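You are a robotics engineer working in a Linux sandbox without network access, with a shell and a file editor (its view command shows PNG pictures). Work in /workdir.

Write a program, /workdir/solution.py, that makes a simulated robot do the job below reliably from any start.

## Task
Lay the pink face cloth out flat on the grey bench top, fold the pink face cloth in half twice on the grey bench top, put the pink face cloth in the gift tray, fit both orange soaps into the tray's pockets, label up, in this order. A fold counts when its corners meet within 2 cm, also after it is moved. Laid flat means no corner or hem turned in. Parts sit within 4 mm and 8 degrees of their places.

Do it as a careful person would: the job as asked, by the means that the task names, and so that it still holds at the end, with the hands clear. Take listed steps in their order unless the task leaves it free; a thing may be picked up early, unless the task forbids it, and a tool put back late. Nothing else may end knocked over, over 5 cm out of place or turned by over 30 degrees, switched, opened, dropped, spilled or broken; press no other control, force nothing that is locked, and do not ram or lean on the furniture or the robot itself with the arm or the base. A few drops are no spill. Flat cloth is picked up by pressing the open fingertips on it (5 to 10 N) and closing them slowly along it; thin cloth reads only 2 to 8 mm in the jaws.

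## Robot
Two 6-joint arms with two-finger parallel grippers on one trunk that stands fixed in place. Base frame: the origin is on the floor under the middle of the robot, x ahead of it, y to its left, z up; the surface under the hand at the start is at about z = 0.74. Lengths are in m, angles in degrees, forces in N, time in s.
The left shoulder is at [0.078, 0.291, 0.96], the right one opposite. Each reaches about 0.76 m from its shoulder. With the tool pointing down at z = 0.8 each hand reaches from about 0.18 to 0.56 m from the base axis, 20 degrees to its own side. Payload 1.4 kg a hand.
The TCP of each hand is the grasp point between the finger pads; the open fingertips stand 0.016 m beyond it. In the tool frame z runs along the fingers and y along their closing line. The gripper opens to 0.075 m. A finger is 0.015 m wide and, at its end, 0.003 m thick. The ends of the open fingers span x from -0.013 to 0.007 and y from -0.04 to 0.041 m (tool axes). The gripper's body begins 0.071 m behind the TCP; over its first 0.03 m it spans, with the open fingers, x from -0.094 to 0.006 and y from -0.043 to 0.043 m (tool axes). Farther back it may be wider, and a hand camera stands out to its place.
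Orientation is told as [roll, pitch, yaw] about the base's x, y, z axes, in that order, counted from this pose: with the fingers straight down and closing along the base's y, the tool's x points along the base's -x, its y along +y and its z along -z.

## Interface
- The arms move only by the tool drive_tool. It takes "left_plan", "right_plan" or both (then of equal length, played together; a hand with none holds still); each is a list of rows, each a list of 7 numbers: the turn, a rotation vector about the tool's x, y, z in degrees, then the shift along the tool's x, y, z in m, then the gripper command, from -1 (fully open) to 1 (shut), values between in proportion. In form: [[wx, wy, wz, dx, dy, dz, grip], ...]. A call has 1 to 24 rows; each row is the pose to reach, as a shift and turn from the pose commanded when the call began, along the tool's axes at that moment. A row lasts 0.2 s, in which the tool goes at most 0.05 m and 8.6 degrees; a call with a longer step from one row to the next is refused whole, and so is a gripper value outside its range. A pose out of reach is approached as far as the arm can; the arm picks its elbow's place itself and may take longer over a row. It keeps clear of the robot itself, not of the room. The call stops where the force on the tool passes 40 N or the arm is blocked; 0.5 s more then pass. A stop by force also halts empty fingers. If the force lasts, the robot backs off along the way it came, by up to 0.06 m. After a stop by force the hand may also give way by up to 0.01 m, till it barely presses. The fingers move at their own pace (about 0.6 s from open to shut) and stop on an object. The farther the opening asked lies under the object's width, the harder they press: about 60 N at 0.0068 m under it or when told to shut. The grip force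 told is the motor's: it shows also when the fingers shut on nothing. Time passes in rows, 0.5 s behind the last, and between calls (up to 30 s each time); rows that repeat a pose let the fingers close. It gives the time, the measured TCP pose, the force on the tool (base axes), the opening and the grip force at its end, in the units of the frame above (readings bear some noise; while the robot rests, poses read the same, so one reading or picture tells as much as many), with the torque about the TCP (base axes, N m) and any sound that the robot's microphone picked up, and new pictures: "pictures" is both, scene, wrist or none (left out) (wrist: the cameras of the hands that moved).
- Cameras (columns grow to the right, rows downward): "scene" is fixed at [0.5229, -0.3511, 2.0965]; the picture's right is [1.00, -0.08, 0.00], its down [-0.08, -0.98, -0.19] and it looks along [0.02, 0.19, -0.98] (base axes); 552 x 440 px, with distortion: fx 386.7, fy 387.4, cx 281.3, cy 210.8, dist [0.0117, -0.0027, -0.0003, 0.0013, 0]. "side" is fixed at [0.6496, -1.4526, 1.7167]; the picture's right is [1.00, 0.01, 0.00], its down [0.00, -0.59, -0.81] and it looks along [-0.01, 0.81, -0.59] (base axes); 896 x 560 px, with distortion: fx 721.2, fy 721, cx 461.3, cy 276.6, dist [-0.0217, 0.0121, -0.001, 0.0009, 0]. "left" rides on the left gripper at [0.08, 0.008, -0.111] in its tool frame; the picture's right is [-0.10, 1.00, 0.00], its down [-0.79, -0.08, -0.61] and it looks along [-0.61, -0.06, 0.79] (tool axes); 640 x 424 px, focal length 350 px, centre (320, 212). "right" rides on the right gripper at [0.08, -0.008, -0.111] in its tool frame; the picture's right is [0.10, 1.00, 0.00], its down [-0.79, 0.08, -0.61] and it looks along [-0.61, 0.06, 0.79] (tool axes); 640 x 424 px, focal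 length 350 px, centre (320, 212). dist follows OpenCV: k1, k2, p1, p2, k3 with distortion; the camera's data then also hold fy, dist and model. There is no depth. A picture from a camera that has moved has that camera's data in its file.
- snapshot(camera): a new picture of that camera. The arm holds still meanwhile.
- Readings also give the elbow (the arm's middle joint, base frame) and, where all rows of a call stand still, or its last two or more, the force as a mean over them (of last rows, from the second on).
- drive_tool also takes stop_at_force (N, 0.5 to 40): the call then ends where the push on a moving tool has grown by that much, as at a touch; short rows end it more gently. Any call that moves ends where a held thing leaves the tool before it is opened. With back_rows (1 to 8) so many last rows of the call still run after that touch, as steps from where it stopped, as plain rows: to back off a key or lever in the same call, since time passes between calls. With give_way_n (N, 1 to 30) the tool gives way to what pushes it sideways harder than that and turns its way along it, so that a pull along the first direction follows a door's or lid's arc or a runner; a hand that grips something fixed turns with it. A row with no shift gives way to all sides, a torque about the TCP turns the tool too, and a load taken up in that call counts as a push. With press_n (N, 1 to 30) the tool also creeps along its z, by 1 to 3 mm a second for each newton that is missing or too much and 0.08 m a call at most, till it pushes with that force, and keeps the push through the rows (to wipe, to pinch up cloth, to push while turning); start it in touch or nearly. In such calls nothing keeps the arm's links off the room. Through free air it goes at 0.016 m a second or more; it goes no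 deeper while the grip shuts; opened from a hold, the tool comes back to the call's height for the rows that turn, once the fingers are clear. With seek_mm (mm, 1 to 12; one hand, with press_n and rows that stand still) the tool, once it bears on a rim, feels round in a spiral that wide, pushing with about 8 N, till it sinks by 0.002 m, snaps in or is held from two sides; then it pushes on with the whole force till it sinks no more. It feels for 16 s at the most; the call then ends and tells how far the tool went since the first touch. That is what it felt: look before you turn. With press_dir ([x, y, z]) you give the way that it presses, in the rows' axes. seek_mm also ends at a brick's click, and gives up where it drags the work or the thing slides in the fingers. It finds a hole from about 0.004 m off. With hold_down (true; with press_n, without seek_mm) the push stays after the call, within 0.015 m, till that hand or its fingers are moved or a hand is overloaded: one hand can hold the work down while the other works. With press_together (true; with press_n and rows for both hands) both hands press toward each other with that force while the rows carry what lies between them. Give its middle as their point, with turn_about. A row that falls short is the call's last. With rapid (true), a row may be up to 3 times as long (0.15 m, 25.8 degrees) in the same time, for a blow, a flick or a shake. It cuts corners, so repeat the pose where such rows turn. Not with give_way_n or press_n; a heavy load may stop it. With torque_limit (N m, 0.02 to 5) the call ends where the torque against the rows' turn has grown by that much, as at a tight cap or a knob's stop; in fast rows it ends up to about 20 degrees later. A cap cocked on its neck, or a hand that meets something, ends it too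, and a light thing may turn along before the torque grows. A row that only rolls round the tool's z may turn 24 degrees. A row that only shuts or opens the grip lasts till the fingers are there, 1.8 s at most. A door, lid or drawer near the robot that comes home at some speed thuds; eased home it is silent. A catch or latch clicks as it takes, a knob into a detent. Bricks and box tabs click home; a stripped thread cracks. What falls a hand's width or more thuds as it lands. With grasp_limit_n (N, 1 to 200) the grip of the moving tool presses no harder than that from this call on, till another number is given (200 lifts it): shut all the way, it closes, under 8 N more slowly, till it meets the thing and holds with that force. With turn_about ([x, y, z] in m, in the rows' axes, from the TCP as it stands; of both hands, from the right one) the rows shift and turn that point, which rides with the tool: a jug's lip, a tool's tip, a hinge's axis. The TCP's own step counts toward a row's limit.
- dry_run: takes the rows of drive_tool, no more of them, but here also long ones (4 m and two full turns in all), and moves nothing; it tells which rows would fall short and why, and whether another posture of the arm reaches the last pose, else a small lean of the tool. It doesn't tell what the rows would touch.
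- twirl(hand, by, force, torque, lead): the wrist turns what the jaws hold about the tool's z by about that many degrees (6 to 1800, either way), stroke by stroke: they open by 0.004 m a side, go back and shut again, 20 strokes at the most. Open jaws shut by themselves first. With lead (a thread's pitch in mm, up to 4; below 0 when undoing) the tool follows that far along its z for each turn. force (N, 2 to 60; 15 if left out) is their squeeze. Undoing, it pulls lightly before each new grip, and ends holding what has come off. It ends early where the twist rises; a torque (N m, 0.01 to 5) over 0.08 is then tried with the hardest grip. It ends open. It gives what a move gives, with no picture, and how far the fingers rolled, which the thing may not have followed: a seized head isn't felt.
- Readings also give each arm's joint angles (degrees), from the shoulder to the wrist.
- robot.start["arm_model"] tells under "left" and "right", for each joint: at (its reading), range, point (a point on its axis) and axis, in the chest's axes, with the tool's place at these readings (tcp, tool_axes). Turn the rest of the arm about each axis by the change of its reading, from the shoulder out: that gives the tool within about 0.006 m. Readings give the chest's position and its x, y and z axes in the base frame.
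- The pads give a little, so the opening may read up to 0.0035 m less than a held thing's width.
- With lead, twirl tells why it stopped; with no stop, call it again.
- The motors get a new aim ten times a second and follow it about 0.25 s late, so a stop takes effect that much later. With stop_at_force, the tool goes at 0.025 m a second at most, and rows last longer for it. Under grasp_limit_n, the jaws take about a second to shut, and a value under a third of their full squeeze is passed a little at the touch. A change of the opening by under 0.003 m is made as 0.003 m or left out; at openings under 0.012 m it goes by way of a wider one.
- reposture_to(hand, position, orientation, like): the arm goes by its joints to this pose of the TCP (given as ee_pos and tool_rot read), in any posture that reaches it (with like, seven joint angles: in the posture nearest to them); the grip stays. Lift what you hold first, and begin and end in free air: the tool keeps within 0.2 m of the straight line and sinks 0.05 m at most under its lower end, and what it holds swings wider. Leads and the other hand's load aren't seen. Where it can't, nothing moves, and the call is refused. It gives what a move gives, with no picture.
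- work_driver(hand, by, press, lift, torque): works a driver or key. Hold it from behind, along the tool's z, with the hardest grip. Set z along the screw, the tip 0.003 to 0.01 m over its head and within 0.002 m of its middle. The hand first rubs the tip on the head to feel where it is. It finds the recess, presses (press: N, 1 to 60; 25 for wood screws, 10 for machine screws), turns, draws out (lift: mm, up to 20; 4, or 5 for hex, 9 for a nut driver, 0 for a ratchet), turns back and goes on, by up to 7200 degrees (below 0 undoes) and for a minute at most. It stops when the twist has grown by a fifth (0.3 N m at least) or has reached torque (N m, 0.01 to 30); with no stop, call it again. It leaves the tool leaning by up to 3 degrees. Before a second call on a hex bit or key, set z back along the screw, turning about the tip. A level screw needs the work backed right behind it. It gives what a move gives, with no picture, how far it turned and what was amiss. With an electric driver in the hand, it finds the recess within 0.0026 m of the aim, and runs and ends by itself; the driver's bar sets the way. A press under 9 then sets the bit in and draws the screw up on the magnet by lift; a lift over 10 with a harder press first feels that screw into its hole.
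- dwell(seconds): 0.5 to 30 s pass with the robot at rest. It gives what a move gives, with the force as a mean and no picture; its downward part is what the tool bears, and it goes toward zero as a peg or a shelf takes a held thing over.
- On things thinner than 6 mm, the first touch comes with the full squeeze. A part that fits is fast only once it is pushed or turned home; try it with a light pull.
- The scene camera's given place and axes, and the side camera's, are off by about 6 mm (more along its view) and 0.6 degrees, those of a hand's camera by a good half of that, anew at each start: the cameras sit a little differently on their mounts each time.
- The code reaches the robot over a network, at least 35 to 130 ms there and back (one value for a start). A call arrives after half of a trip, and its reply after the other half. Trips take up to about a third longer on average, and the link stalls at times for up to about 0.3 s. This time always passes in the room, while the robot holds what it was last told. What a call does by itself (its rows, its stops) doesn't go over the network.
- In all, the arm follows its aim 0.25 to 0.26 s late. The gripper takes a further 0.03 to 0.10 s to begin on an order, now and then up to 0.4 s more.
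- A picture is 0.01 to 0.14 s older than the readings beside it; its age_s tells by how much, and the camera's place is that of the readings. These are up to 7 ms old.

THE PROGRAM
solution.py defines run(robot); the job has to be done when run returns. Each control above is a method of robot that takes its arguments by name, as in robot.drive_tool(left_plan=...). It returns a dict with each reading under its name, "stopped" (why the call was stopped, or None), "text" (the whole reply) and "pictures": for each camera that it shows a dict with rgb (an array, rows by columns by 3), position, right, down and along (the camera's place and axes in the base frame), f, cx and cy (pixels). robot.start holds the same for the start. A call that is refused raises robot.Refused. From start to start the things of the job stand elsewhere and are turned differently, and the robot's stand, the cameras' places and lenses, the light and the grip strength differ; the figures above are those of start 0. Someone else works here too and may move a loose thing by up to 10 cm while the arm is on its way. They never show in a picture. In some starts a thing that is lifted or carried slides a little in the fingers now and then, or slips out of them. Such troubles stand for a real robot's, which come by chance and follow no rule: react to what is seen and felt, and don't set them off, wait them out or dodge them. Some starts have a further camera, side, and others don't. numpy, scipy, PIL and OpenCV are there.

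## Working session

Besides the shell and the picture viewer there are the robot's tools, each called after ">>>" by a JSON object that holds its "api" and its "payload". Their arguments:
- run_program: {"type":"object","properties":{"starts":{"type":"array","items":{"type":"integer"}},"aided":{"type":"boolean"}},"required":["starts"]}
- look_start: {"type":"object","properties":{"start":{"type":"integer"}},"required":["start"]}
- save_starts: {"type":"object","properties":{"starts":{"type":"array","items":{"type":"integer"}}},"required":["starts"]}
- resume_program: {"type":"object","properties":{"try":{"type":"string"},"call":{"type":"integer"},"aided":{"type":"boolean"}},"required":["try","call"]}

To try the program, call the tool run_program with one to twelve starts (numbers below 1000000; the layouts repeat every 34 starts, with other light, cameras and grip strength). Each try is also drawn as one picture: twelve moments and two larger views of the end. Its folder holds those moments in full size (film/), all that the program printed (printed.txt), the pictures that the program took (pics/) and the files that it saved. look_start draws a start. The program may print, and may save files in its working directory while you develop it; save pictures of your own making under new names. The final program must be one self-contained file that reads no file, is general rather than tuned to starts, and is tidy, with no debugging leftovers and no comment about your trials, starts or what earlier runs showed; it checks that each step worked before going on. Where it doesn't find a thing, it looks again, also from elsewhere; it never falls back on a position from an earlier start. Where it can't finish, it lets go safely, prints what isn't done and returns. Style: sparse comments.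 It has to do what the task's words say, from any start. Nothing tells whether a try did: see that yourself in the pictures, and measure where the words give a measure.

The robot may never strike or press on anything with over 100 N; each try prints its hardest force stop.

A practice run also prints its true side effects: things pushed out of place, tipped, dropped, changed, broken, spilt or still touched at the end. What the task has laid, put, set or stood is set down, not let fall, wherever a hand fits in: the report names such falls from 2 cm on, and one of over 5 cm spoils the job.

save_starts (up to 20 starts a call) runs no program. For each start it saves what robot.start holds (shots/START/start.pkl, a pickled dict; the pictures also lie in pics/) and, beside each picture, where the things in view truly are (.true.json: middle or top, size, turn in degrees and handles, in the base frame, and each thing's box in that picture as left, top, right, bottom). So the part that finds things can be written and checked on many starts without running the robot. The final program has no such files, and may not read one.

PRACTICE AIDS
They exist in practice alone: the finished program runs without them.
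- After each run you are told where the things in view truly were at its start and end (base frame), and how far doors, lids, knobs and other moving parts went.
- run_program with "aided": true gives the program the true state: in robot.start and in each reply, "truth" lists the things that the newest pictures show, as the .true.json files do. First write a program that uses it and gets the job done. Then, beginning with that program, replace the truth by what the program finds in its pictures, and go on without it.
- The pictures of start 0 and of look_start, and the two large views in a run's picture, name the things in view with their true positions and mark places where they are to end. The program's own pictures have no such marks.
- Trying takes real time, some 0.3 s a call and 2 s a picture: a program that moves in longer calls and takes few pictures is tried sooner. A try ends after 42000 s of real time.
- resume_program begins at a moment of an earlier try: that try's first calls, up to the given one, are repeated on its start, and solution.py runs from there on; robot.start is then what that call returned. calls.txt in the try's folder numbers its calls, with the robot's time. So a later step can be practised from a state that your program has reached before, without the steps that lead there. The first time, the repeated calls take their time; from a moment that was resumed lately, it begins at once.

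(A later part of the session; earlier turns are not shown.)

```bash
cd /workdir && cat src/e_cloth.py
```

```text
# ---------------------------------------------------------------- the cloth

# The height of the cloth's silhouette by its layers; 3 stands for a heap.
EDGE = {1: 0.003, 2: 0.013, 3: 0.009, 4: 0.02}
BED_LEVEL = TRAY[2] + BED[2]


class Spot:
    """A pinch at `at`, steered by the outline's point `mark`.

    At an edge, one finger pins the cloth there while the other sweeps the edge `inward` against it;
    the hand leans as it closes, so that the sweeping finger stays `step` below the pinning one.
    """

    def __init__(self, at, mark, R, inward=None, step=0.0, trim=0.0):
        self.at, self.mark, self.R, self.inward, self.step, self.trim = at, mark, R, inward, step, trim

    def pads(self, pose, width):
        """The ends of the pinning and of the sweeping finger."""
        p, R = pose
        half = width / 2 * R[:, 1] * np.sign(R[:2, 1] @ self.inward)
        return tips(p, R) + half, tips(p, R) - half

    def stop(self, width, height, rock=0.0):
        """The fingertips' middle at an opening, with the lower one at a height, and the orientation."""
        if self.inward is None:
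            return self.at, height, width, self.R
        lean = self.trim + math.asin(min((self.step + rock) / max(width, 0.016), 0.64))
        R = turn_of(-lean * np.r_[left_of(self.inward), 0]) @ self.R
        back = width / 2 * R[:2, 1] * np.sign(R[:2, 1] @ self.inward)
        return self.at - back, height + width / 2 * abs(R[2, 1]), width, R


def pair_of_grasps(places, options, room):
    """The cheapest orientations for both hands that keep them apart: (cost, orientations), or None."""
    left, right = (options[h][:50] for h in HANDS)
    for cost, *turns in sorted(((a[0] + b[0], a[1], b[1]) for a in left for b in right), key=lambda p: p[0]):
        if gap_between(*[(over(places[h], 0, R), R) for h, R in zip(HANDS, turns)]) > room:
            return cost, dict(zip(HANDS, turns))
    return None


def swing_of(point, centre, to):
    """How far the cloth turns, like a trailer, when it is dragged by a point, and how much it may buckle."""
    angle = wrap(bearing(centre - point) - bearing(point - to))
    left = math.atan(math.tan(math.radians(angle / 2)) * math.exp(-norm(to - point) / 0.25))
    return 2 * math.degrees(left) - angle, max(abs(angle) - 65, 0)


class Cloth:
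    def __init__(self, rig):
        self.rig = rig
        self.shift = {h: np.zeros(2) for h in HANDS}
        self.floor = dict.fromkeys(HANDS, 0.0)
        self.sighted = set()
        self.tried, self.doubled = [], []
        self.tray = None
        self.near = np.array([0.31, 0.15])
        self.ahead = np.array([1.0, 0.0])
        self.spine = left_of(self.ahead)

    def place(self, x, y):
        """A point of the work area, counted from the middle of its near side."""
        return self.near + x * self.ahead + y * left_of(self.ahead)

    def look(self):
        """The cloth's outline, with the hands out of the way; also keeps the work area clear of the tray."""
        self.tray = self.rig.search(find_tray, 'the tray')
        outline = self.rig.search(find_cloth, 'the cloth')
        self.near[1] = np.clip(points_of(self.tray, CUBE * TRAY)[:, 1].max() + 0.2, 0.15, 0.26)
        dev_outline(outline)  #DEV
        return outline

    def sight(self, hand, points, mark, radius=0.035, search=0.04, z=0.003):
        """Update where this hand finds what an outline shows; returns the change, or None."""
        change = match_outline(self.rig.hand_view(hand), points + self.shift[hand], mark + self.shift[hand],
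                               radius, search if hand in self.sighted else 0.06, z)
        log('  sight', hand, None if change is None else (change * 1000).round(), (self.shift[hand] * 1000).round(), DBG.pop('match', ''))  #DEV
        if change is not None:
            self.shift[hand] = self.shift[hand] + change
            self.sighted.add(hand)
            for other in set(HANDS) - self.sighted:
                self.shift[other] = 0.7 * self.shift[hand]
        return change

    def paths(self, ways, turns=None):
        """Poses that take the fingertips through stops (xy, height, opening, orientation), the wrists leaning apart."""
        paths = {h: [] for h in ways}
        for stops in zip(*ways.values()):
            axis = np.r_[left_of(unit(stops[0][0] - stops[-1][0])), 0]
            for tilt in np.radians(np.arange(0, 25, 2)):
                poses = [leaning(h, stop[0] + self.shift[h], stop[1],
                                 turn_of(SIGN[h] * tilt * axis) @ (stop[3] if len(stop) > 3 else turns[h]))
                         for h, stop in zip(ways, stops)]
                if len(poses) < 2 or gap_between(*poses) > 0.028:
                    break
            for hand, pose, stop in zip(ways, poses, stops):
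                paths[hand].append((*pose, stop[2] if len(stop) > 2 else None))
        return paths

    def hover(self, shape, spots, width, layers, radius=0.035):
        """Bring the open fingers over the spots as the hands' own cameras see them."""
        rig, height = self.rig, 0.014 + 0.005 * layers

        def above(z):
            return self.paths({h: [s.stop(width, z)] for h, s in spots.items()})

        high = {h: path[0][:2] for h, path in above(height + 0.055).items()}
        if not rig.travel(high, width, then=above(height + 0.022), hold=1, pictures='wrist'):
            return False
        for look in range(3):
            changes = [self.sight(h, shape, s.mark, radius, z=EDGE[layers]) for h, s in spots.items()]
            if any(c is None for c in changes):
                self.shift, self.sighted = {h: np.zeros(2) for h in HANDS}, set()
                return False
            if look and max(map(norm, changes)) < 0.008:
                break
            if not rig.move(above(height), step=0.012, hold=1, check=True):
                return False
            rig.settle(list(spots), 0.003, 2)
            rig.stay(list(spots), pictures='wrist')
        return True

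    def gauge(self, hand, shape, spot, layers):
        """Note the point of the cloth on which the inner finger has come down; returns how far it is off."""
        p, R = self.rig.pose(hand)
        pad = spot.pads((p, R), self.rig.width(hand))[0]
        level = pad[2] + min(0.007 * R[2, 0], -0.013 * R[2, 0]) - BENCH
        self.floor[hand] = level - 0.0015 * layers
        change = self.sight(hand, shape, spot.mark, 0.022, 0.02, level + EDGE[layers] - EDGE[1])
        if change is not None and layers > 1:
            # The finger's dent bends the edges ahead, so only the nearest one is trusted.
            self.shift[hand] = self.shift[hand] - change + (change @ spot.inward) * spot.inward
        off, spot.at = pad[:2] - self.shift[hand] - spot.at, pad[:2] - self.shift[hand]
        log(f'  gauge {hand[0]} in={off @ spot.inward * 1000:.1f} side={off @ left_of(spot.inward) * 1000:.1f} level={level * 1000:.1f}')  #DEV
        return off

    def pinch(self, shape, spots, width, layers=1, exact=False, push=6.0, level=0.0):
        """Pinch the cloth at the spots; False if it is not there or not caught."""
        rig = self.rig
        if not self.hover(shape, spots, width, layers):
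            return False

        def close(hands, widths, lift=0.0, rock=0.0, **options):
            paths = self.paths({h: [s.stop(w, level + lift + 0.001, rock) for w in widths] for h, s in spots.items()})
            return rig.move({h: paths[h] for h in hands}, **options)

        def touch(rock, finger, **options):
            """Bear down on one finger alone; returns the heights at which it is read."""
            close(spots, [width], 0.003 if finger else 0.003 * layers, rock, step=0.008)
            close(spots, [width], 0.0, rock, push=4.0, hold=2, **options)
            dev_show(rig, list(spots), 'touch')  #DEV
            return {h: s.pads(rig.pose(h), width)[finger][2] for h, s in spots.items()}

        if exact:
            bench, clear = touch(0.007, 1), 0.004 + 0.005 * layers
            for tries in range(3):
                shifts, wanted = dict(self.shift), {h: s.at for h, s in spots.items()}
                close(spots, [width], clear, -0.005, step=0.012)
                cloth = touch(-0.005, 0, pictures='wrist')
                offs = {h: self.gauge(h, shape, s, layers) for h, s in spots.items()}
                if tries == 2 or all(abs(offs[h] @ s.inward) < 0.006 and norm(offs[h]) < 0.01 for h, s in spots.items()):
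                    break
                log('NOTE again')  #DEV
                close(spots, [width], clear, -0.005, step=0.012)
                for hand, spot in spots.items():
                    spot.at, self.shift[hand] = wanted[hand], shifts[hand] - 0.8 * offs[hand]
            bias = 0.001 if layers < 4 else -0.003
            for hand, spot in spots.items():
                spot.trim = np.clip(cloth[hand] - bench[hand] - spot.step - bias, -0.005, 0.005) / width
                log(f'  LEVEL {hand[0]} layers={layers} bench={(bench[hand] - BENCH) * 1000:.1f} step={(cloth[hand] - bench[hand]) * 1000:.1f} trim={math.degrees(spot.trim):.1f}')  #DEV
        elif not close(spots, [width], step=0.008):
            return False
        # Small changes of the opening get lost, so the last one is large.
        widths = [*np.linspace(width, 0.013, math.ceil((width - 0.013) / 0.0045) + 1), 0.0012 * exact]
        if not close(spots, widths, push=push, hold=3):
            close(spots, [0], push=push, hold=2)
        dev_show(rig, list(spots), 'pinch')  #DEV
        slack = [h for h in spots if rig.squeeze(h) < 5]
        if slack:
            close(slack, [0.008, 0], push=push, hold=3)
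            dev_show(rig, slack, 'regrip')  #DEV
        return all(rig.width(h) > 0.001 for h in spots)

    def carry(self, ways, turns=None, step=0.02, **options):
        """Take the fingertips through their stops; False if the cloth is lost on the way."""
        done = self.rig.move(self.paths(ways, turns), step=step, check=True, **options)
        dev_show(self.rig, list(ways), 'carry')  #DEV
        return done and all(self.rig.width(h) > 0.0008 for h in ways)

    def let_go(self):
        """Bring whatever is held down to the bench, open and lift off."""
        rig, width = self.rig, 0.045
        paths = {}
        for hand in HANDS:
            p, R = rig.arms[hand].goal
            if tips(p, R)[2] > BENCH + 0.045 and 0.0008 < rig.width(hand) < 0.025:
                paths[hand] = [(*leaning(hand, tips(p, R)[:2], 0.04, R), None)]
        if paths:
            rig.move(paths)
        poses = {h: rig.arms[h].goal for h in HANDS if rig.arms[h].width < 0.025}
        if poses:
            rig.move({h: [(p + f * width / 2 * abs(R[2, 1]) * UP, R, f * width) for f in (0.3, 0.65, 1)]
                      for h, (p, R) in poses.items()}, hold=1)
        rig.rise(HANDS, 0.1)

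    def attempt(self, step, *details):
        """Make a step, let go whatever comes of it, and look again."""
        if NOW[0] > VAR['cap']: raise TimeoutError  #DEV
        try:
            step(*details)
        except (Failed, self.rig.robot.Refused) as why:
            print(f'A step was cut short: {why}')
            log('NOTE cut short', why)  #DEV
        self.let_go()
        return self.look()

    # Spreading

    def staleness(self, xy):
        return sum(norm(xy - old) < 0.03 for old in self.tried[-10:] + 4 * self.doubled)

    def hems(self, outline):
        """Pairs of corners that may be the ends of one hem: (doubt, corner, next corner), the likeliest first."""
        corners = [c for c in outline.corners if sum(norm(c.xy - old) < 0.045 for old in self.doubled) < 2]
        found = []
        for i, a in enumerate(corners):
            for b in (corners[(i + k) % len(corners)] for k in (1, 2, 3)[:len(corners) - 1]):
                length = norm(b.xy - a.xy)
                doubt = (abs(length - CLOTH) + outline.bulge(a, b)
                         + 0.002 * (max(a.angle - 100, 0) + max(b.angle - 100, 0)))
                if doubt < 0.065 and length < CLOTH + 0.02:
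                    found.append((1000 * doubt + 5 * (self.staleness(a.xy) + self.staleness(b.xy)), a, b))
        return sorted(found, key=lambda f: f[0])

    def lay_stop(self, hand, x, z):
        return self.place(0.025 + x, SIGN[hand] * (CLOTH / 2 - 0.018)), z

    def hem_holds(self, a, b):
        """Ways for both hands to take a hem by its ends: (cost, spots, orientations at the end)."""
        inward = left_of(unit(b.xy - a.xy))
        for pair, by_edge in itertools.product(((a, b), (b, a)), (True, False)):
            ends, side = dict(zip(HANDS, pair)), unit(pair[0].xy - pair[1].xy)
            square = wrap(bearing(left_of(self.ahead)) - bearing(side))
            if abs(square) > 68:
                continue
            if by_edge:
                places = {h: c.xy - SIGN[h] * 0.018 * side + 0.012 * inward for h, c in ends.items()}
                options = {h: grasps(h, places[h] + self.shift[h], along(inward, 7), 20) for h in HANDS}
            else:
                places = {h: c.xy + 0.02 * c.inward for h, c in ends.items()}
                options = {h: grasps(h, places[h] + self.shift[h], across(c.inward), 40) for h, c in ends.items()}
            for hand in HANDS:
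                xy, z = self.lay_stop(hand, 0, 0)
                finals = [tool(yaw_of(R) + square, 12) for _, R in options[hand]]
                options[hand] = [o for o, R in zip(options[hand], finals)
                                 if abs(wrap(yaw_of(R) - bearing(xy - base_of(hand)[:2]))) < 106]
            found = pair_of_grasps(places, options, 0.025)
            if found:
                cost, turns = found
                spots = {h: Spot(places[h] + 0.016 * inward, c.xy, turns[h], inward) if by_edge
                         else Spot(places[h], c.xy, turns[h]) for h, c in ends.items()}
                cost = 0.2 * cost + 0.1 * abs(square) + (0 if by_edge else 15 + 20 * (pair[0] is b))
                yield cost, spots, {h: tool(yaw_of(turns[h]) + square, 12) for h in HANDS}

    def hang_and_lay(self, outline, spots, turns):
        """Lift a hem till the cloth hangs free, then draw it down flat toward the robot."""
        log('LAY', 'corner' if spots['left'].inward is None else 'edge', *[s.mark.round(2) for s in spots.values()])  #DEV

        def ways(*stops):
            return {h: [self.lay_stop(h, x, z) for x, z in stops] for h in HANDS}

        self.tried += [s.mark for s in spots.values()]
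        if not (self.pinch(outline.points, spots, 0.044)
                and self.carry({h: [(s.at, 0.04)] for h, s in spots.items()}, {h: s.R for h, s in spots.items()})):
            return
        doubled = [s.mark for h, s in spots.items() if self.rig.width(h) > 0.0056]
        if doubled:
            log('NOTE doubled')  #DEV
            self.doubled += doubled
            return
        self.doubled = []
        if self.carry(ways((0.15, 0.2), (0.26, 0.31), (0.34, 0.295)), turns, 0.03, hold=3):
< truncated lines 285-361 >
...ls.islice(self.moves(outline), stuck // 2 + 1))
            if not moves:
                raise Failed('no corner of the cloth is within reach')
            move, *details = moves[stuck // 2 % len(moves)]
            before, outline = outline, self.attempt(move, outline, *details)
            stuck = stuck + 1 if outline.is_like(before) else 0
        raise Failed('the cloth does not lie flat')

    # Folding

    def frame_of(self, outline, ahead=None):
        """The outline's corners, near left, near right, far right, far left, and its axes."""
        quad = outline.quad()
        quad = np.roll(quad, -int(np.argmin((quad + np.roll(quad, -1, 0)) @ (self.ahead if ahead is None else ahead))), 0)
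        return quad, unit(quad[2] + quad[3] - quad[0] - quad[1]), unit(quad[0] + quad[3] - quad[1] - quad[2])

    def steady(self, hand, *poses, least=-12):
        """Orientations of one pitch for the fingertips at places (xy, yaw, roll), or None."""
        for pitch in sorted(range(least, 45, 2), key=abs):
            turns = [tool(yaw, pitch, roll) for _, yaw, roll in poses]
            places = [xy + self.shift[hand] for xy, *_ in poses]
            if all(reaches(hand, over(xy + k * unit(xy - base_of(hand)[:2]), z, R), R)
                   for xy, R in zip(places, turns) for k, z in ((-0.006, -0.02), (0.012, 0), (0.012, 0.04))):
                return turns
        return None

    def near_corners(self, outline):
        """The pinches for the first fold, if the flat cloth lies well for it."""
        quad, u, v = self.frame_of(outline)
        if norm((quad[0] + quad[1]) / 2 - self.near) > 0.07 or u @ self.ahead < 0.95:
            return None
        spots = {}
        for hand, corner in zip(HANDS, quad):
            s = SIGN[hand]
            at, yaw = corner - s * 0.022 * v + 0.027 * u, bearing(-s * v)
            turns = self.steady(hand, (at - 0.01 * u, yaw, s * 5), (at + 0.115 * u, yaw, 0), least=14)
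            if not turns:
                return None
            spots[hand] = Spot(at, corner, turns[1], u, 0.003)
        return spots

    def unroll(self, pins, level, width, rock=0.0, push=0.0):
        """Undo a pinch: one finger pins the layers down while the other lets their edge out."""
        def stops(*steps):
            return {h: [s.stop(w, self.floor[h] + level + z, rock * w) for w, z in steps] for h, s in pins.items()}

        widths = np.linspace(0.014, width, math.ceil((width - 0.014) / 0.009) + 1)
        self.carry(stops(*[(w, 0) for w in widths]), hold=1, push=push)
        if push: self.rig.stay(list(pins), pictures='wrist', push=push); dev_state('pinned', *VAR['uv'])  #DEV
        self.carry(stops((width, 0.009), (width, 0.022), (width, 0.047)))

    def lay_on(self, shape, marks, ends, turns, way, layers, sights):
        """Bring held edges down on `ends` by sight, steeply so that nothing slides, and let them unroll.

        Each sight is (search, gain, limit, stops before it). The cameras look along the hem and judge
        that distance poorly, so what they find that way counts only up to the limit, and by the gain.
        """
        rig, start, side = self.rig, dict(self.shift), left_of(way)

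        def approach(*stops, **options):
            return self.carry({h: [(xy - x * way, self.floor[h] + z) for x, z in stops] for h, xy in ends.items()},
                              turns, 0.015, hold=1, **options)

        for search, gain, limit, *stops in sights:
            if not approach(*stops):
                break
            if search < 0.03:
                rig.settle(list(ends), 0.002, 2)
            rig.stay(list(ends), pictures='wrist')
            for hand in ends:
                self.sight(hand, shape, marks[hand], 0.022, search, self.floor[hand] + EDGE[layers] + 0.001)
                aside = (self.shift[hand] - start[hand]) @ side
                self.shift[hand] = self.shift[hand] + (gain * np.clip(aside, -limit, limit) - aside) * side
            dev_track('lay', self, *VAR['uv'])  #DEV
        else:
            level = 0.003 + 0.005 * layers
            pins = {h: Spot(xy - 0.003 * way, None, tool(yaw_of(turns[h]), pitch_of(turns[h])), -way)
                    for h, xy in ends.items()}
            if approach((0.005, 0.018 + 0.008 * layers), (0, 0.004 + 0.008 * layers)):
                self.carry({h: [(*s.stop(0.006, self.floor[h] + level)[:2], None, s.R)] for h, s in pins.items()},
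                           None, 0.008, hold=1)
                self.unroll(pins, level, 0.04 + 0.006 * layers, -0.3)
        self.shift = start

    def first_fold(self, outline):
        """Lift the near hem till the rest has slid closer, then lay it on the far hem."""
        log('FOLD1')  #DEV
        quad, u, v = self.frame_of(outline)
        dev_order(quad); VAR['uv'] = u, v  #DEV
        spots = self.near_corners(outline)
        if not self.pinch(quad, spots, 0.039, exact=True):
            return
        slid, ends = quad - 0.115 * u, {}
        marks, turns = dict(zip(HANDS, slid[:1:-1])), {h: s.R for h, s in spots.items()}
        for hand, spot in spots.items():
            # A hem that is not doubled over in the jaws gives less when it is let out.
            grip, single = spot.at - spot.mark, self.rig.width(hand) < 0.004
            short = 0.0237 + 0.35 * grip @ u + 0.005 * SIGN[hand] - 0.003 * single
            # The upper layer is set off to the right, as the inner layers creep out in the second fold.
            ends[hand] = marks[hand] - short * u + (grip @ v - 0.0105) * v
            log('BITE', hand, round(1000 * grip @ u), round(1000 * grip @ v), self.rig.width(hand))  #DEV
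        if self.carry({h: [(s.at + 0.003 * u, 0.03), (s.at - 0.04 * u, 0.145)] for h, s in spots.items()}, turns):
            self.lay_on(slid, marks, ends, turns, u, 1, [(0.06, 1, 0.006, (0.11, 0.085), (0.1, 0.06)),
                                                         (0.04, 1, 0.02, (0.062, 0.075), (0.04, 0.068)),
                                                         (0.02, 1, 0.025, (0.022, 0.055), (0.012, 0.04))])

    def second_fold(self, outline, least):
        """Lay the strip's left end on its right one, if the jaws hold a thickness of at `least` that."""
        log('FOLD2')  #DEV
        rig, hand, bite, inset = self.rig, 'left', 0.034, 0.05
        quad, u, v = self.frame_of(outline)
        VAR['uv'] = u, v  #DEV
        left, right = unit(quad[0] - quad[3]), unit(quad[1] - quad[2])
        edge, end = quad[3] + inset * left, quad[2] + inset * right
        turns = self.steady(hand, (edge, bearing(u), 0), (end + bite * v, bearing(u), 20), least=0)
        if not turns:
            return self.slide(quad, self.place(0.09, 0))
        spot = Spot(edge - bite * v, quad[3] + 0.5 * inset * left, turns[0], -v, 0.006)
        if not self.pinch(quad, {hand: spot}, bite + 0.014, 2, True, push=8.0):
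            return
        grip = spot.at - edge
        end = end + grip - (0.003 + 2 * grip @ v) * v - 0.001 * u
        rise = [(spot.at + f * (end - spot.at), z) for f, z in ((0.3, 0.085), (0.45, 0.095))]
        if (self.carry({hand: [(spot.at - 0.004 * v, 0.025, None, spot.stop(0, 0)[3])]}) and rig.width(hand) > least
                and self.carry({hand: rise}, {hand: turns[0]}) and rig.width(hand) > least):
            self.lay_on(quad, {hand: quad[2]}, {hand: end}, {hand: turns[1]}, -v, 2,
                        [(0.06, 0.55, 0.012, (0.062, 0.096)), (0.04, 0.55, 0.012, (0.042, 0.088), (0.022, 0.07)),
                         (0.02, 0.55, 0.012, (0.011, 0.053))])
        else:
            log('NOTE thin', rig.width(hand))  #DEV
            # The lower layer is slipping out: draw the end back taut and let it settle.
            self.carry({hand: [(spot.at + 0.008 * v, 0.04, None, turns[0])]})
            self.carry({hand: [(spot.at + 0.02 * v, 0.04, 0.04), (spot.at + 0.035 * v, 0.05, 0.06)]},
                       {hand: turns[0]}, 0.008)

    # Stowing

    def slide(self, quad, to, level=0.0):
        """Press the open fingers on the folded cloth and shift it as a whole."""
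        log('SLIDE', quad.mean(0), to)  #DEV
        at = quad.mean(0)
        for hand in sorted(HANDS, key=lambda h: norm(at - base_of(h)[:2])):
            yaw = bearing(at - base_of(hand)[:2])
            turns = self.steady(hand, (at, yaw, 0), (to, yaw, 0))
            if turns:
                break
        else:
            raise Failed('the folded cloth is out of reach')
        turn = {hand: turns[0]}
        if (self.hover(quad, {hand: Spot(at, at, turns[0])}, 0.066, 4, 0.07)
                and self.carry({hand: [(at, level + 0.012)]}, turn, 0.01)
                and self.carry({hand: [(at, level + 0.009)]}, turn, push=5.0, hold=1)):
            self.carry({hand: [(to, level + 0.009)]}, turn, 0.01, push=5.0, hold=1)

    def landing(self, tray, turn, rest):
        """For a pinch with the packet's spine `rest` behind it and its middle to the left:
        where it ends in the tray, the way to the spine, and how far the tray reaches that way."""
        trail = heading(bearing(tray[1][:, 0]) + turn)
        end = points_of(tray, BED)[:2] + (HALF_BED - VAR['gap'] - rest[0]) * trail - rest[1] * left_of(trail)
        return end, trail, ((points_of(tray, CUBE * TRAY)[:, :2] - end) @ trail).max()

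    def stow_plan(self, at, inward):
        """How best to pinch the packet at a place and land it: (orientation, turn in the tray), or None."""
        hand, plans, yaw = 'right', [], bearing(inward) - 90
        for turn in (0, 90, 180, 270):
            end, trail, wall = self.landing(self.tray, turn, (0.095, 0.025))
            azimuth, final = bearing(end - base_of(hand)[:2]), bearing(trail) - 90
            if abs(wrap(final - azimuth)) < 100:
                poses = (at - 0.025 * inward, yaw, 8), (at, yaw, 40)
                both = self.steady(hand, *poses, (end, final, 35), (end + wall * trail, final, 40),
                                   (end - 0.025 * trail, final, 10), least=-4)
                turns = both or self.steady(hand, *poses, least=-4)
                if turns:
                    pitch = pitch_of(turns[0])
                    plans.append((abs(pitch) + 50 * (not both) + 0.2 * abs(wrap(final - yaw)) + 100 * wall,
                                  tool(yaw, pitch), turn))
        log('  plans', [(round(c), round(pitch_of(R)), t) for c, R, t in plans])  #DEV
        return min(plans, key=lambda p: p[0])[1:] if plans else None

    def stow(self, outline, bite, least):
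        """Scoop the packet up by its open end and draw it down into the tray."""
        log('STOW', VAR['land'])  #DEV
        rig, hand = self.rig, 'right'
        quad, u, v = self.frame_of(outline, self.spine)
        edge, level = quad[1] + VAR['s3'] * unit(quad[0] - quad[1]), BED_LEVEL * (self.overhang(outline) < 0.04)
        plan = self.stow_plan(edge + bite * u, u)
        if not plan:
            return self.slide(quad, self.place(0.09, -0.06))
        R, turn = plan
        spot = Spot(edge + bite * u, quad[1] + 0.03 * v, R, u, 0.012)

        def landing(tray):
            rest = 0.138 - (spot.at - edge) @ u, (quad.mean(0) - spot.at) @ v
            end, trail, wall = self.landing(tray, turn, rest)
            Q = rz(math.radians(bearing(trail) - bearing(u))) @ R
            return Spot(end, None, Q, trail, 0.008, spot.trim), wall

        def down(*stops, **options):
            return self.carry({hand: [(end.at + x * end.inward, self.floor[hand] - level + z, None,
                                       end.stop(0, 0, 0.004 * (z > 0.03))[3]) for x, z in stops]}, **options)

        end, _ = landing(self.tray)
        rig.travel({hand: self.paths({hand: [(end.at + 0.02 * end.inward, 0.1, None, end.stop(0, 0)[3])]})[hand][0][:2]},
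                   0.06, hold=1, pictures='wrist')
        shift, view = np.r_[self.shift[hand], 0], rig.hand_view(hand)
        view.hide_pink()
        seen = sight_tray(view, (self.tray[0] + shift, self.tray[1]))
        log('  tray', None if seen is None else (seen[0] - self.tray[0] - shift) * 1000); DBG.clear()  #DEV
        if not self.pinch(quad, {hand: spot}, bite + 0.018, 4, True, 8.0, level):
            return
        rig.stay([hand], pictures='wrist'); dev_state('held', u, v); VAR['uv'] = u, v  #DEV
        if rig.width(hand) < least:
            log('NOTE thin', rig.width(hand))  #DEV
            return self.unroll({hand: spot}, 0.008, bite + 0.012)
        end, wall = landing(self.tray if seen is None else (seen[0] - np.r_[self.shift[hand], 0], seen[1]))
        VAR['uv'] = end.inward, left_of(end.inward)  #DEV
        stops = VAR['lands'][VAR['land']](wall)
        if (self.carry({hand: [(spot.at + x * u, z) for x, z in ((0.005, 0.045), (0.025, 0.095), (0.03, 0.15))]},
                       {hand: spot.stop(0, 0)[3]})
                and down(stops[0], step=0.025, hold=1, pictures='wrist')
                and not dev_state('over', *VAR['uv'])  #DEV
                and down(*stops[1:4], step=0.012, hold=0, pictures='wrist')
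                and not dev_state('mid', *VAR['uv'])  #DEV
                and down(*stops[4:], step=0.01, hold=1, pictures='wrist')):
            dev_state('down', *VAR['uv'])  #DEV
            self.spine = end.inward
            self.unroll({hand: end}, 0.01 + BED_LEVEL - level, bite + 0.008, push=1.5)

    def overhang(self, outline):
        """How far the cloth reaches beyond the tray's bed."""
        local = (outline.points - points_of(self.tray, BED)[:2]) @ self.tray[1][:2, :2]
        return abs(local).max() - HALF_BED

    def fold(self, outline):
        """From any state to a packet on the bench; a cloth that comes undone is spread again."""
        for _ in range(5):
            outline = self.attempt(self.first_fold, self.spread(outline))
            dev_state('fold1', *VAR['uv'])  #DEV
            if not outline.is_folded(1, 0.5):
                continue
            for least in (0.0058, 0.0058, 0.0058, 0.003, 0.003):
                outline = self.attempt(self.second_fold, outline, least)
                dev_state('fold2', self.spine, left_of(self.spine))  #DEV
                if not outline.is_folded(1, 0.5):
                    break
            if outline.is_folded(0.5, 0.5):
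                self.spine = left_of(self.ahead)
                return outline
        raise Failed('the cloth is not folded')

    def put_in(self, outline):
        """Stow the packet; returns the cloth's outline, and whether it lies folded in the tray."""
        for bite, least in ((VAR['d3'], 0.0092), (VAR['d3'] + 0.008, 0.0092), (0.052, 0.007), (0.052, 0.005), (0.052, 0.005)):
            outline = self.attempt(self.stow, outline, bite, least)
            dev_state('stow', self.spine, left_of(self.spine)); dev_tray(self, outline)  #DEV
            if not outline.is_folded(0.5, 0.5) or self.overhang(outline) < 0.012:
                break
        return outline, outline.is_folded(0.5, 0.5) and self.overhang(outline) < 0.012
```

```bash
cd /workdir && sed -n 280,365p src/e_cloth.py; cat src/x28.py; cat src/z_dev.py
```

```text
            log('NOTE doubled')  #DEV
            self.doubled += doubled
            return
        self.doubled = []
        if self.carry(ways((0.15, 0.2), (0.26, 0.31), (0.34, 0.295)), turns, 0.03, hold=3):
            self.carry(ways((0.34, 0.275), (0.34, 0.275), (0.25, 0.24), (0.16, 0.165), (0.095, 0.09), (0.06, 0.055),
                            (0.035, 0.032), (0.015, 0.017), (0, 0.008)), turns, 0.12, rapid=True)

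    def drags_to_bring(self, outline, a, b):
        """Drags by either end of a hem, costed by how well it then lies for both hands."""
        drags = []
        for corner, other, sign in ((a, b, 1), (b, a, -1)):
            for x in np.arange(0.0, 0.26, 0.03):
                for y in np.arange(-0.13, 0.2, 0.03):
                    to = self.place(x, y)
                    swing, buckle = swing_of(corner.xy, outline.centre, to)
                    if buckle < 20 and norm(to - corner.xy) > 0.05:
                        end = to + rz(math.radians(swing))[:2, :2] @ (other.xy - corner.xy)
                        cost = (norm(to - self.place(0.04, 0.13 * sign)) ** 2
                                + norm(end - self.place(0.04, -0.13 * sign)) ** 2
                                + 20 * min((end - self.near) @ self.ahead + 0.03, 0) ** 2)
                        drags.append((cost + 0.01 * self.staleness(corner.xy) + 0.001 * buckle, corner, to))
        return drags

    def drags_to_open(self, outline):
        """Long outward drags, by the corners that look most like the cloth's own."""
        drags = []
        for corner in outline.corners:
            for x, y, cost in ((-0.03, 0.12, 0), (-0.03, 0.04, 3), (0, -0.12, 15), (0.24, 0.17, 45), (0.2, -0.1, 55)):
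                to = self.place(x, y)
                way = to - corner.xy
                if norm(way) > 0.08:
                    cost += (2 * max(corner.angle - 100, 0) + 15 * self.staleness(corner.xy)
                             + 20 * unit(way) @ corner.inward + 250 * (corner.xy - outline.centre) @ self.ahead
                             + 200 * max(0.23 - norm(way), 0) + 1.5 * swing_of(corner.xy, outline.centre, to)[1])
                    drags.append((cost, corner, to))
        return drags

    def within_reach(self, drags):
        """For each corner its cheapest drag that a hand can make: (hand, spot, where to)."""
        options, done = {}, set()
        for _, corner, to in sorted(drags, key=lambda d: d[0]):
            at = corner.xy + 0.02 * corner.inward
            if corner not in options:
                options[corner] = [(*o, h) for h in HANDS
                                   for o in grasps(h, at + self.shift[h], across(corner.inward), 60)[:1]]
            usable = [o for o in options[corner] if norm(to - base_of(o[2])[:2]) < 0.62]
            if usable and corner not in done:
                done.add(corner)
                _, R, hand = min(usable, key=lambda o: o[0])
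                yield hand, Spot(at, corner.xy, R), to

    def drag(self, outline, hand, spot, to):
        self.tried.append(spot.mark)
        log('PULL', hand, spot.mark, to)  #DEV
        if self.pinch(outline.points, {hand: spot}, 0.044, 3):
            way, azimuth = to - spot.mark, bearing(to - base_of(hand)[:2])
            yaw = wrap(yaw_of(spot.R) - azimuth) + swing_of(spot.mark, outline.centre, to)[0]
            if self.carry({hand: [(spot.at + 0.15 * way, 0.04)]}, {hand: spot.R}, 0.03):
                self.doubled = []
                self.carry({hand: [(spot.at + 0.9 * way, 0.025), (spot.at + way, 0.007)]},
                           {hand: tool(azimuth + np.clip(yaw, -95, 95))}, 0.03)

    def moves(self, outline):
        """The moves that may spread the cloth further, the best first."""
        hems = self.hems(outline) if outline.area > 0.56 * CLOTH ** 2 else []
        holds = [(doubt + cost, *hold) for doubt, *hem in hems[:4] for cost, *hold in self.hem_holds(*hem)]
        log('  holds', [round(h[0]) for h in holds], [round(h[0]) for h in hems])  #DEV
        for cost, *hold in sorted(holds, key=lambda h: h[0])[:3]:
            if cost < hems[0][0] + 55:
                yield self.hang_and_lay, *hold
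        for drags in [self.drags_to_bring(outline, *hem[1:]) for hem in hems[:1]] + [self.drags_to_open(outline)]:
            for drag in self.within_reach(drags):
                yield self.drag, *drag

    def spread(self, outline):
        """Work on the cloth till it lies flat where both hands can fold it."""
        stuck = 0
        for _ in range(VAR['attempts']):
            if outline.is_flat() and self.near_corners(outline):
                return outline
            moves = list(itertools.islice(self.moves(outline), stuck // 2 + 1))
            if not moves:
                raise Failed('no corner of the cloth is within reach')
            move, *details = moves[stuck // 2 % len(moves)]
            before, outline = outline, self.attempt(move, outline, *details)
STARTS=[1,2,3,4,5,9,10,12,19,22,26,29]
def defaults():
    VAR.update(cap=365, attempts=9, gap=0.018, s3=0.045, d3=0.042, soap_attempts=4, lands=dict(
        high=lambda W:[(W,0.15),(W-0.012,0.112),(W-0.045,0.088),(0.04,0.062),(0.018,0.036),(0.006,0.023),(0,0.016)],
        low=lambda W:[(W+0.03,0.15),(W+0.02,0.115),(W-0.01,0.082),(W-0.05,0.058),(0.035,0.043),(0.014,0.025),(0,0.016)],
        arc=lambda W:[(0.06,0.15),(0.058,0.112),(0.045,0.08),(0.027,0.05),(0.012,0.03),(0.004,0.021),(0,0.016)]))
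def run(robot):
    try: main(robot)
    except Exception: log('  | EXC',traceback.format_exc()[-600:])
def main(robot):
    dev_reply(robot.start); n=which(robot); i=STARTS.index(n) if n in STARTS else 0; defaults()
    rig=Rig(robot); job=Cloth(rig); kinds=['high','low','arc']
    o=job.fold(job.look())
    for k in range(3):
        if NOW[0]>400: break
        VAR['land']=kinds[(i+k*(1+i//3%2))%3]
        if k: VAR['d3']=0.038
        o,ok=job.put_in(o)
        if not ok: break
    rig.park()
import time, traceback
np.set_printoptions(precision=3, suppress=True, linewidth=220)
LOG = open('log.txt', 'w'); T0 = time.time(); TRUTH = {}; NOW = [0]; VAR = {}
def log(*a): print(*a, file=LOG, flush=True)
def dev_reply(r):
    NOW[0] = r.get('time_s', NOW[0])
    soaps = []
    for t in r.get('truth') or []:
        TRUTH[t['name']] = t
        if 'guest soap' in t['name']: soaps.append(t)
    if soaps: TRUTH['soaps'] = soaps
    extra = [l for l in r['text'].split('\n') if l.startswith(('stopped', 'left hand', 'right hand', 'sound', 'heard'))]
    if extra: log('  |', str(extra)[:230])
def dev_show(rig, hands, tag):
    for h in ([hands] if isinstance(hands, str) else hands):
        p, R = rig.pose(h); L = rig.reply
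        log(f"  {tag:7s} t={L['time_s']:.0f} {h[0]} p={p} e={((p - rig.arms[h].goal[0]) * 1000).round(1)} rot={np.round(L[h + '_tool_rot'])} F={np.round(L.get(h + '_mean force', L[h + '_wrist_force']))} w={L[h + '_width']} ff={L[h + '_finger_force']}")
def dev_side(rig):
    try: dev_reply(rig.robot.snapshot(camera='side'))
    except Exception: pass
def dev_outline(o):
    c = TRUTH.get('pink face cloth'); s = ''
    if c:
        oc = np.array(c['own_corners']); s = f"open={c['lies_open']} top={c['top_z']} oc={oc.round(3).tolist()}"
    log(f"LOOK t={NOW[0]:.0f}/{time.time() - T0:.0f} area={o.area / CLOTH ** 2:.2f} angles={[round(k.angle) for k in o.corners]} {s}")
def dev_gaps(tag, u, v):
    c = TRUTH.get('pink face cloth')
    if not c: return
    oc = np.array(c['own_corners']); B = np.array([u, v])
    log('GAPS', tag, ' '.join(f"{i}-{j}:{((B @ (oc[i, :2] - oc[j, :2])) * 1000).round().astype(int).tolist()}" for i, j in ((1, 0), (2, 3), (0, 3), (1, 2))), 'z', ((oc[:, 2] - BENCH) * 1000).round().astype(int).tolist(), 'max', round(1000 * max(norm(a[:2] - b[:2]) for a in oc for b in oc)))
def which(robot):
    k = np.array(robot.start['pictures']['scene']['position'])
    return min(KEYS, key=lambda i: np.linalg.norm(KEYS[i] - k))

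def dev_pose(pose): return f"{(pose[0] * 1000).round(1)} {Rot.from_matrix(pose[1]).as_euler('xyz', degrees=True).round(1)}".replace('  ', ' ')
def dev_misfit():
    t = TRUTH.get('wooden gift tray')
    if not t: return ''
    tray = level_pose(t['centre'], 0.772, t['yaw'])
    fits = [(misfit(level_pose(s['centre'], s['centre'][2], s['yaw']), tray, k), s['tilt']) for s in TRUTH.get('soaps', []) for k in (0, 1)]
    return ' '.join(f"true {(f[0][0] * 1000).round(1)} {f[0][1]:.0f} {f[1]}" for f in fits if norm(f[0][0][:2]) < 0.04) + f" tray {t['centre'][:2]} {t['yaw']}"

def dev_resync(rig):
    for h in HANDS:
        R = tool(55 * SIGN[h]); p = over((0.21, 0.53 * SIGN[h]), 0.17, R)
        rig.reply = rig.robot.reposture_to(hand=h, position=p.tolist(), orientation=Rot.from_matrix(R @ DOWN).as_euler('xyz', degrees=True).tolist())
        rig.arms[h].sent = rig.arms[h].goal = (p, R)
def true_pairs(u, v):
    """fold 1: {hand: top - bottom}"""
    oc = np.array(TRUTH['pink face cloth']['own_corners']); k = np.argsort(-oc[:, :2] @ v); out = {}
    for h, pair in zip(HANDS, (k[:2], k[2:])):
        b, t = pair[np.argsort(oc[pair, 2])]; out[h] = (t, b)
    return out
def dev_state(tag, u, v):
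    c = TRUTH['pink face cloth']; oc = np.array(c['own_corners']); B = np.array([u, v]); P = VAR.get('pairs')
    if not P: return
    r = lambda a: np.round(np.asarray(a) * 1000).astype(int).tolist()
    A, Bq, C, D = P['right'][1], P['right'][0], P['left'][0], P['left'][1]
    d = lambda i, j: r(B @ (oc[i, :2] - oc[j, :2]))
    far = norm(oc[A, :2] - oc[D, :2]) > 0.15
    log('ST', tag, f"B-A{d(Bq, A)} C-D{d(C, D)}" if far else f"B{d(Bq, A)} C{d(C, A)} D{d(D, A)} max={round(1000 * max(norm(a[:2] - b[:2]) for a in oc for b in oc))}",
        'z', r(oc[[A, Bq, C, D], 2] - BENCH), 'A', r(B @ oc[A, :2]), *(['D', r(B @ oc[D, :2])] if far else []), 'top', r(c['top_z'] - BENCH), f't={NOW[0]:.0f}')
    SHOTS.append((NOW[0], tag, oc[[A, Bq, C, D]].tolist())); __import__('json').dump(SHOTS, open('shots.json', 'w'))
SHOTS = []
dev_gaps = dev_state
def dev_track(tag, job, u, v):
    """own corners (ordered as at the flat look) and fingertips, in u, v"""
    oc = np.array(TRUTH['pink face cloth']['own_corners'])[VAR['order']]; B = np.array([u, v])
    r = lambda a: np.round(np.asarray(a) * 1000).astype(int).tolist()
    f = lambda p: r(np.r_[B @ p[:2], p[2] - BENCH])
    log('TR', tag, 'L tip', f(tips(*job.rig.pose('left'))), 'C', f(oc[0]), 'D', f(oc[3]), 'sh', r(B @ job.shift['left']), '| R tip', f(tips(*job.rig.pose('right'))), 'B', f(oc[1]), 'A', f(oc[2]), 'sh', r(B @ job.shift['right']), 'top', r(TRUTH['pink face cloth']['top_z'] - BENCH))
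def dev_order(quad):
    oc = np.array(TRUTH['pink face cloth']['own_corners'])[:, :2]
    VAR['order'] = k = [int(np.argmin(np.linalg.norm((oc - oc.mean(0)) - (q - quad.mean(0)), axis=1))) for q in quad]
    VAR['pairs'] = dict(left=(k[0], k[3]), right=(k[1], k[2]))
def dev_bite(job, spots, u, v):
    job.rig.stay(HANDS, pictures='wrist'); dev_reply(job.rig.robot.snapshot(camera='scene')); dev_track('pinch', job, u, v)
    oc = np.array(TRUTH['pink face cloth']['own_corners'])[VAR['order']]
    log('BITE', *[f"{h[0]} gauged {(s.at - s.mark) @ u * 1000:.0f} true {265 - (oc[j, :2] - oc[i, :2]) @ u * 1000:.0f}" for (h, s), (i, j) in zip(spots.items(), ((0, 3), (1, 2)))])
def dev_view(job, tag, hand, xy, way):
    P = VAR['pairs']; oc = np.array(TRUTH['pink face cloth']['own_corners'])[[P['right'][1], P['right'][0], P['left'][0], P['left'][1]]]
    rig = job.rig; pic = dict(rig.reply['pictures'][hand]); pic['rgb'] = np.asarray(pic['rgb'], np.uint8)
    __import__('pickle').dump(dict(pic=pic, pose=rig.pose(hand), hand=hand, xy=xy + job.shift[hand], way=way, oc=oc, mounts=rig.arms[hand].mounts, floor=job.floor[hand]), open(f'view_{tag}_{NOW[0]:.0f}.pkl', 'wb'))
    log('  view', tag, hand)

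def dev_tray(job, o):
    w = job.spine; c = points_of(job.tray, BED)[:2]; rel = (o.points - c) @ np.array([w, left_of(w)]).T
    log('BED along', (rel[:, 0].min() * 1000).round(), (rel[:, 0].max() * 1000).round(), 'across', (rel[:, 1].min() * 1000).round(), (rel[:, 1].max() * 1000).round(), 'area', round(o.area / CLOTH ** 2, 3), 'overhang', round(job.overhang(o), 3), 'tray', job.tray[0][:2].round(3))
def quiet(f):
    def g(*a, **k):
        try: return f(*a, **k)
        except (KeyError, TypeError): return None
    return g
dev_state, dev_track, dev_order, dev_misfit = map(quiet, (dev_state, dev_track, dev_order, dev_misfit))
```

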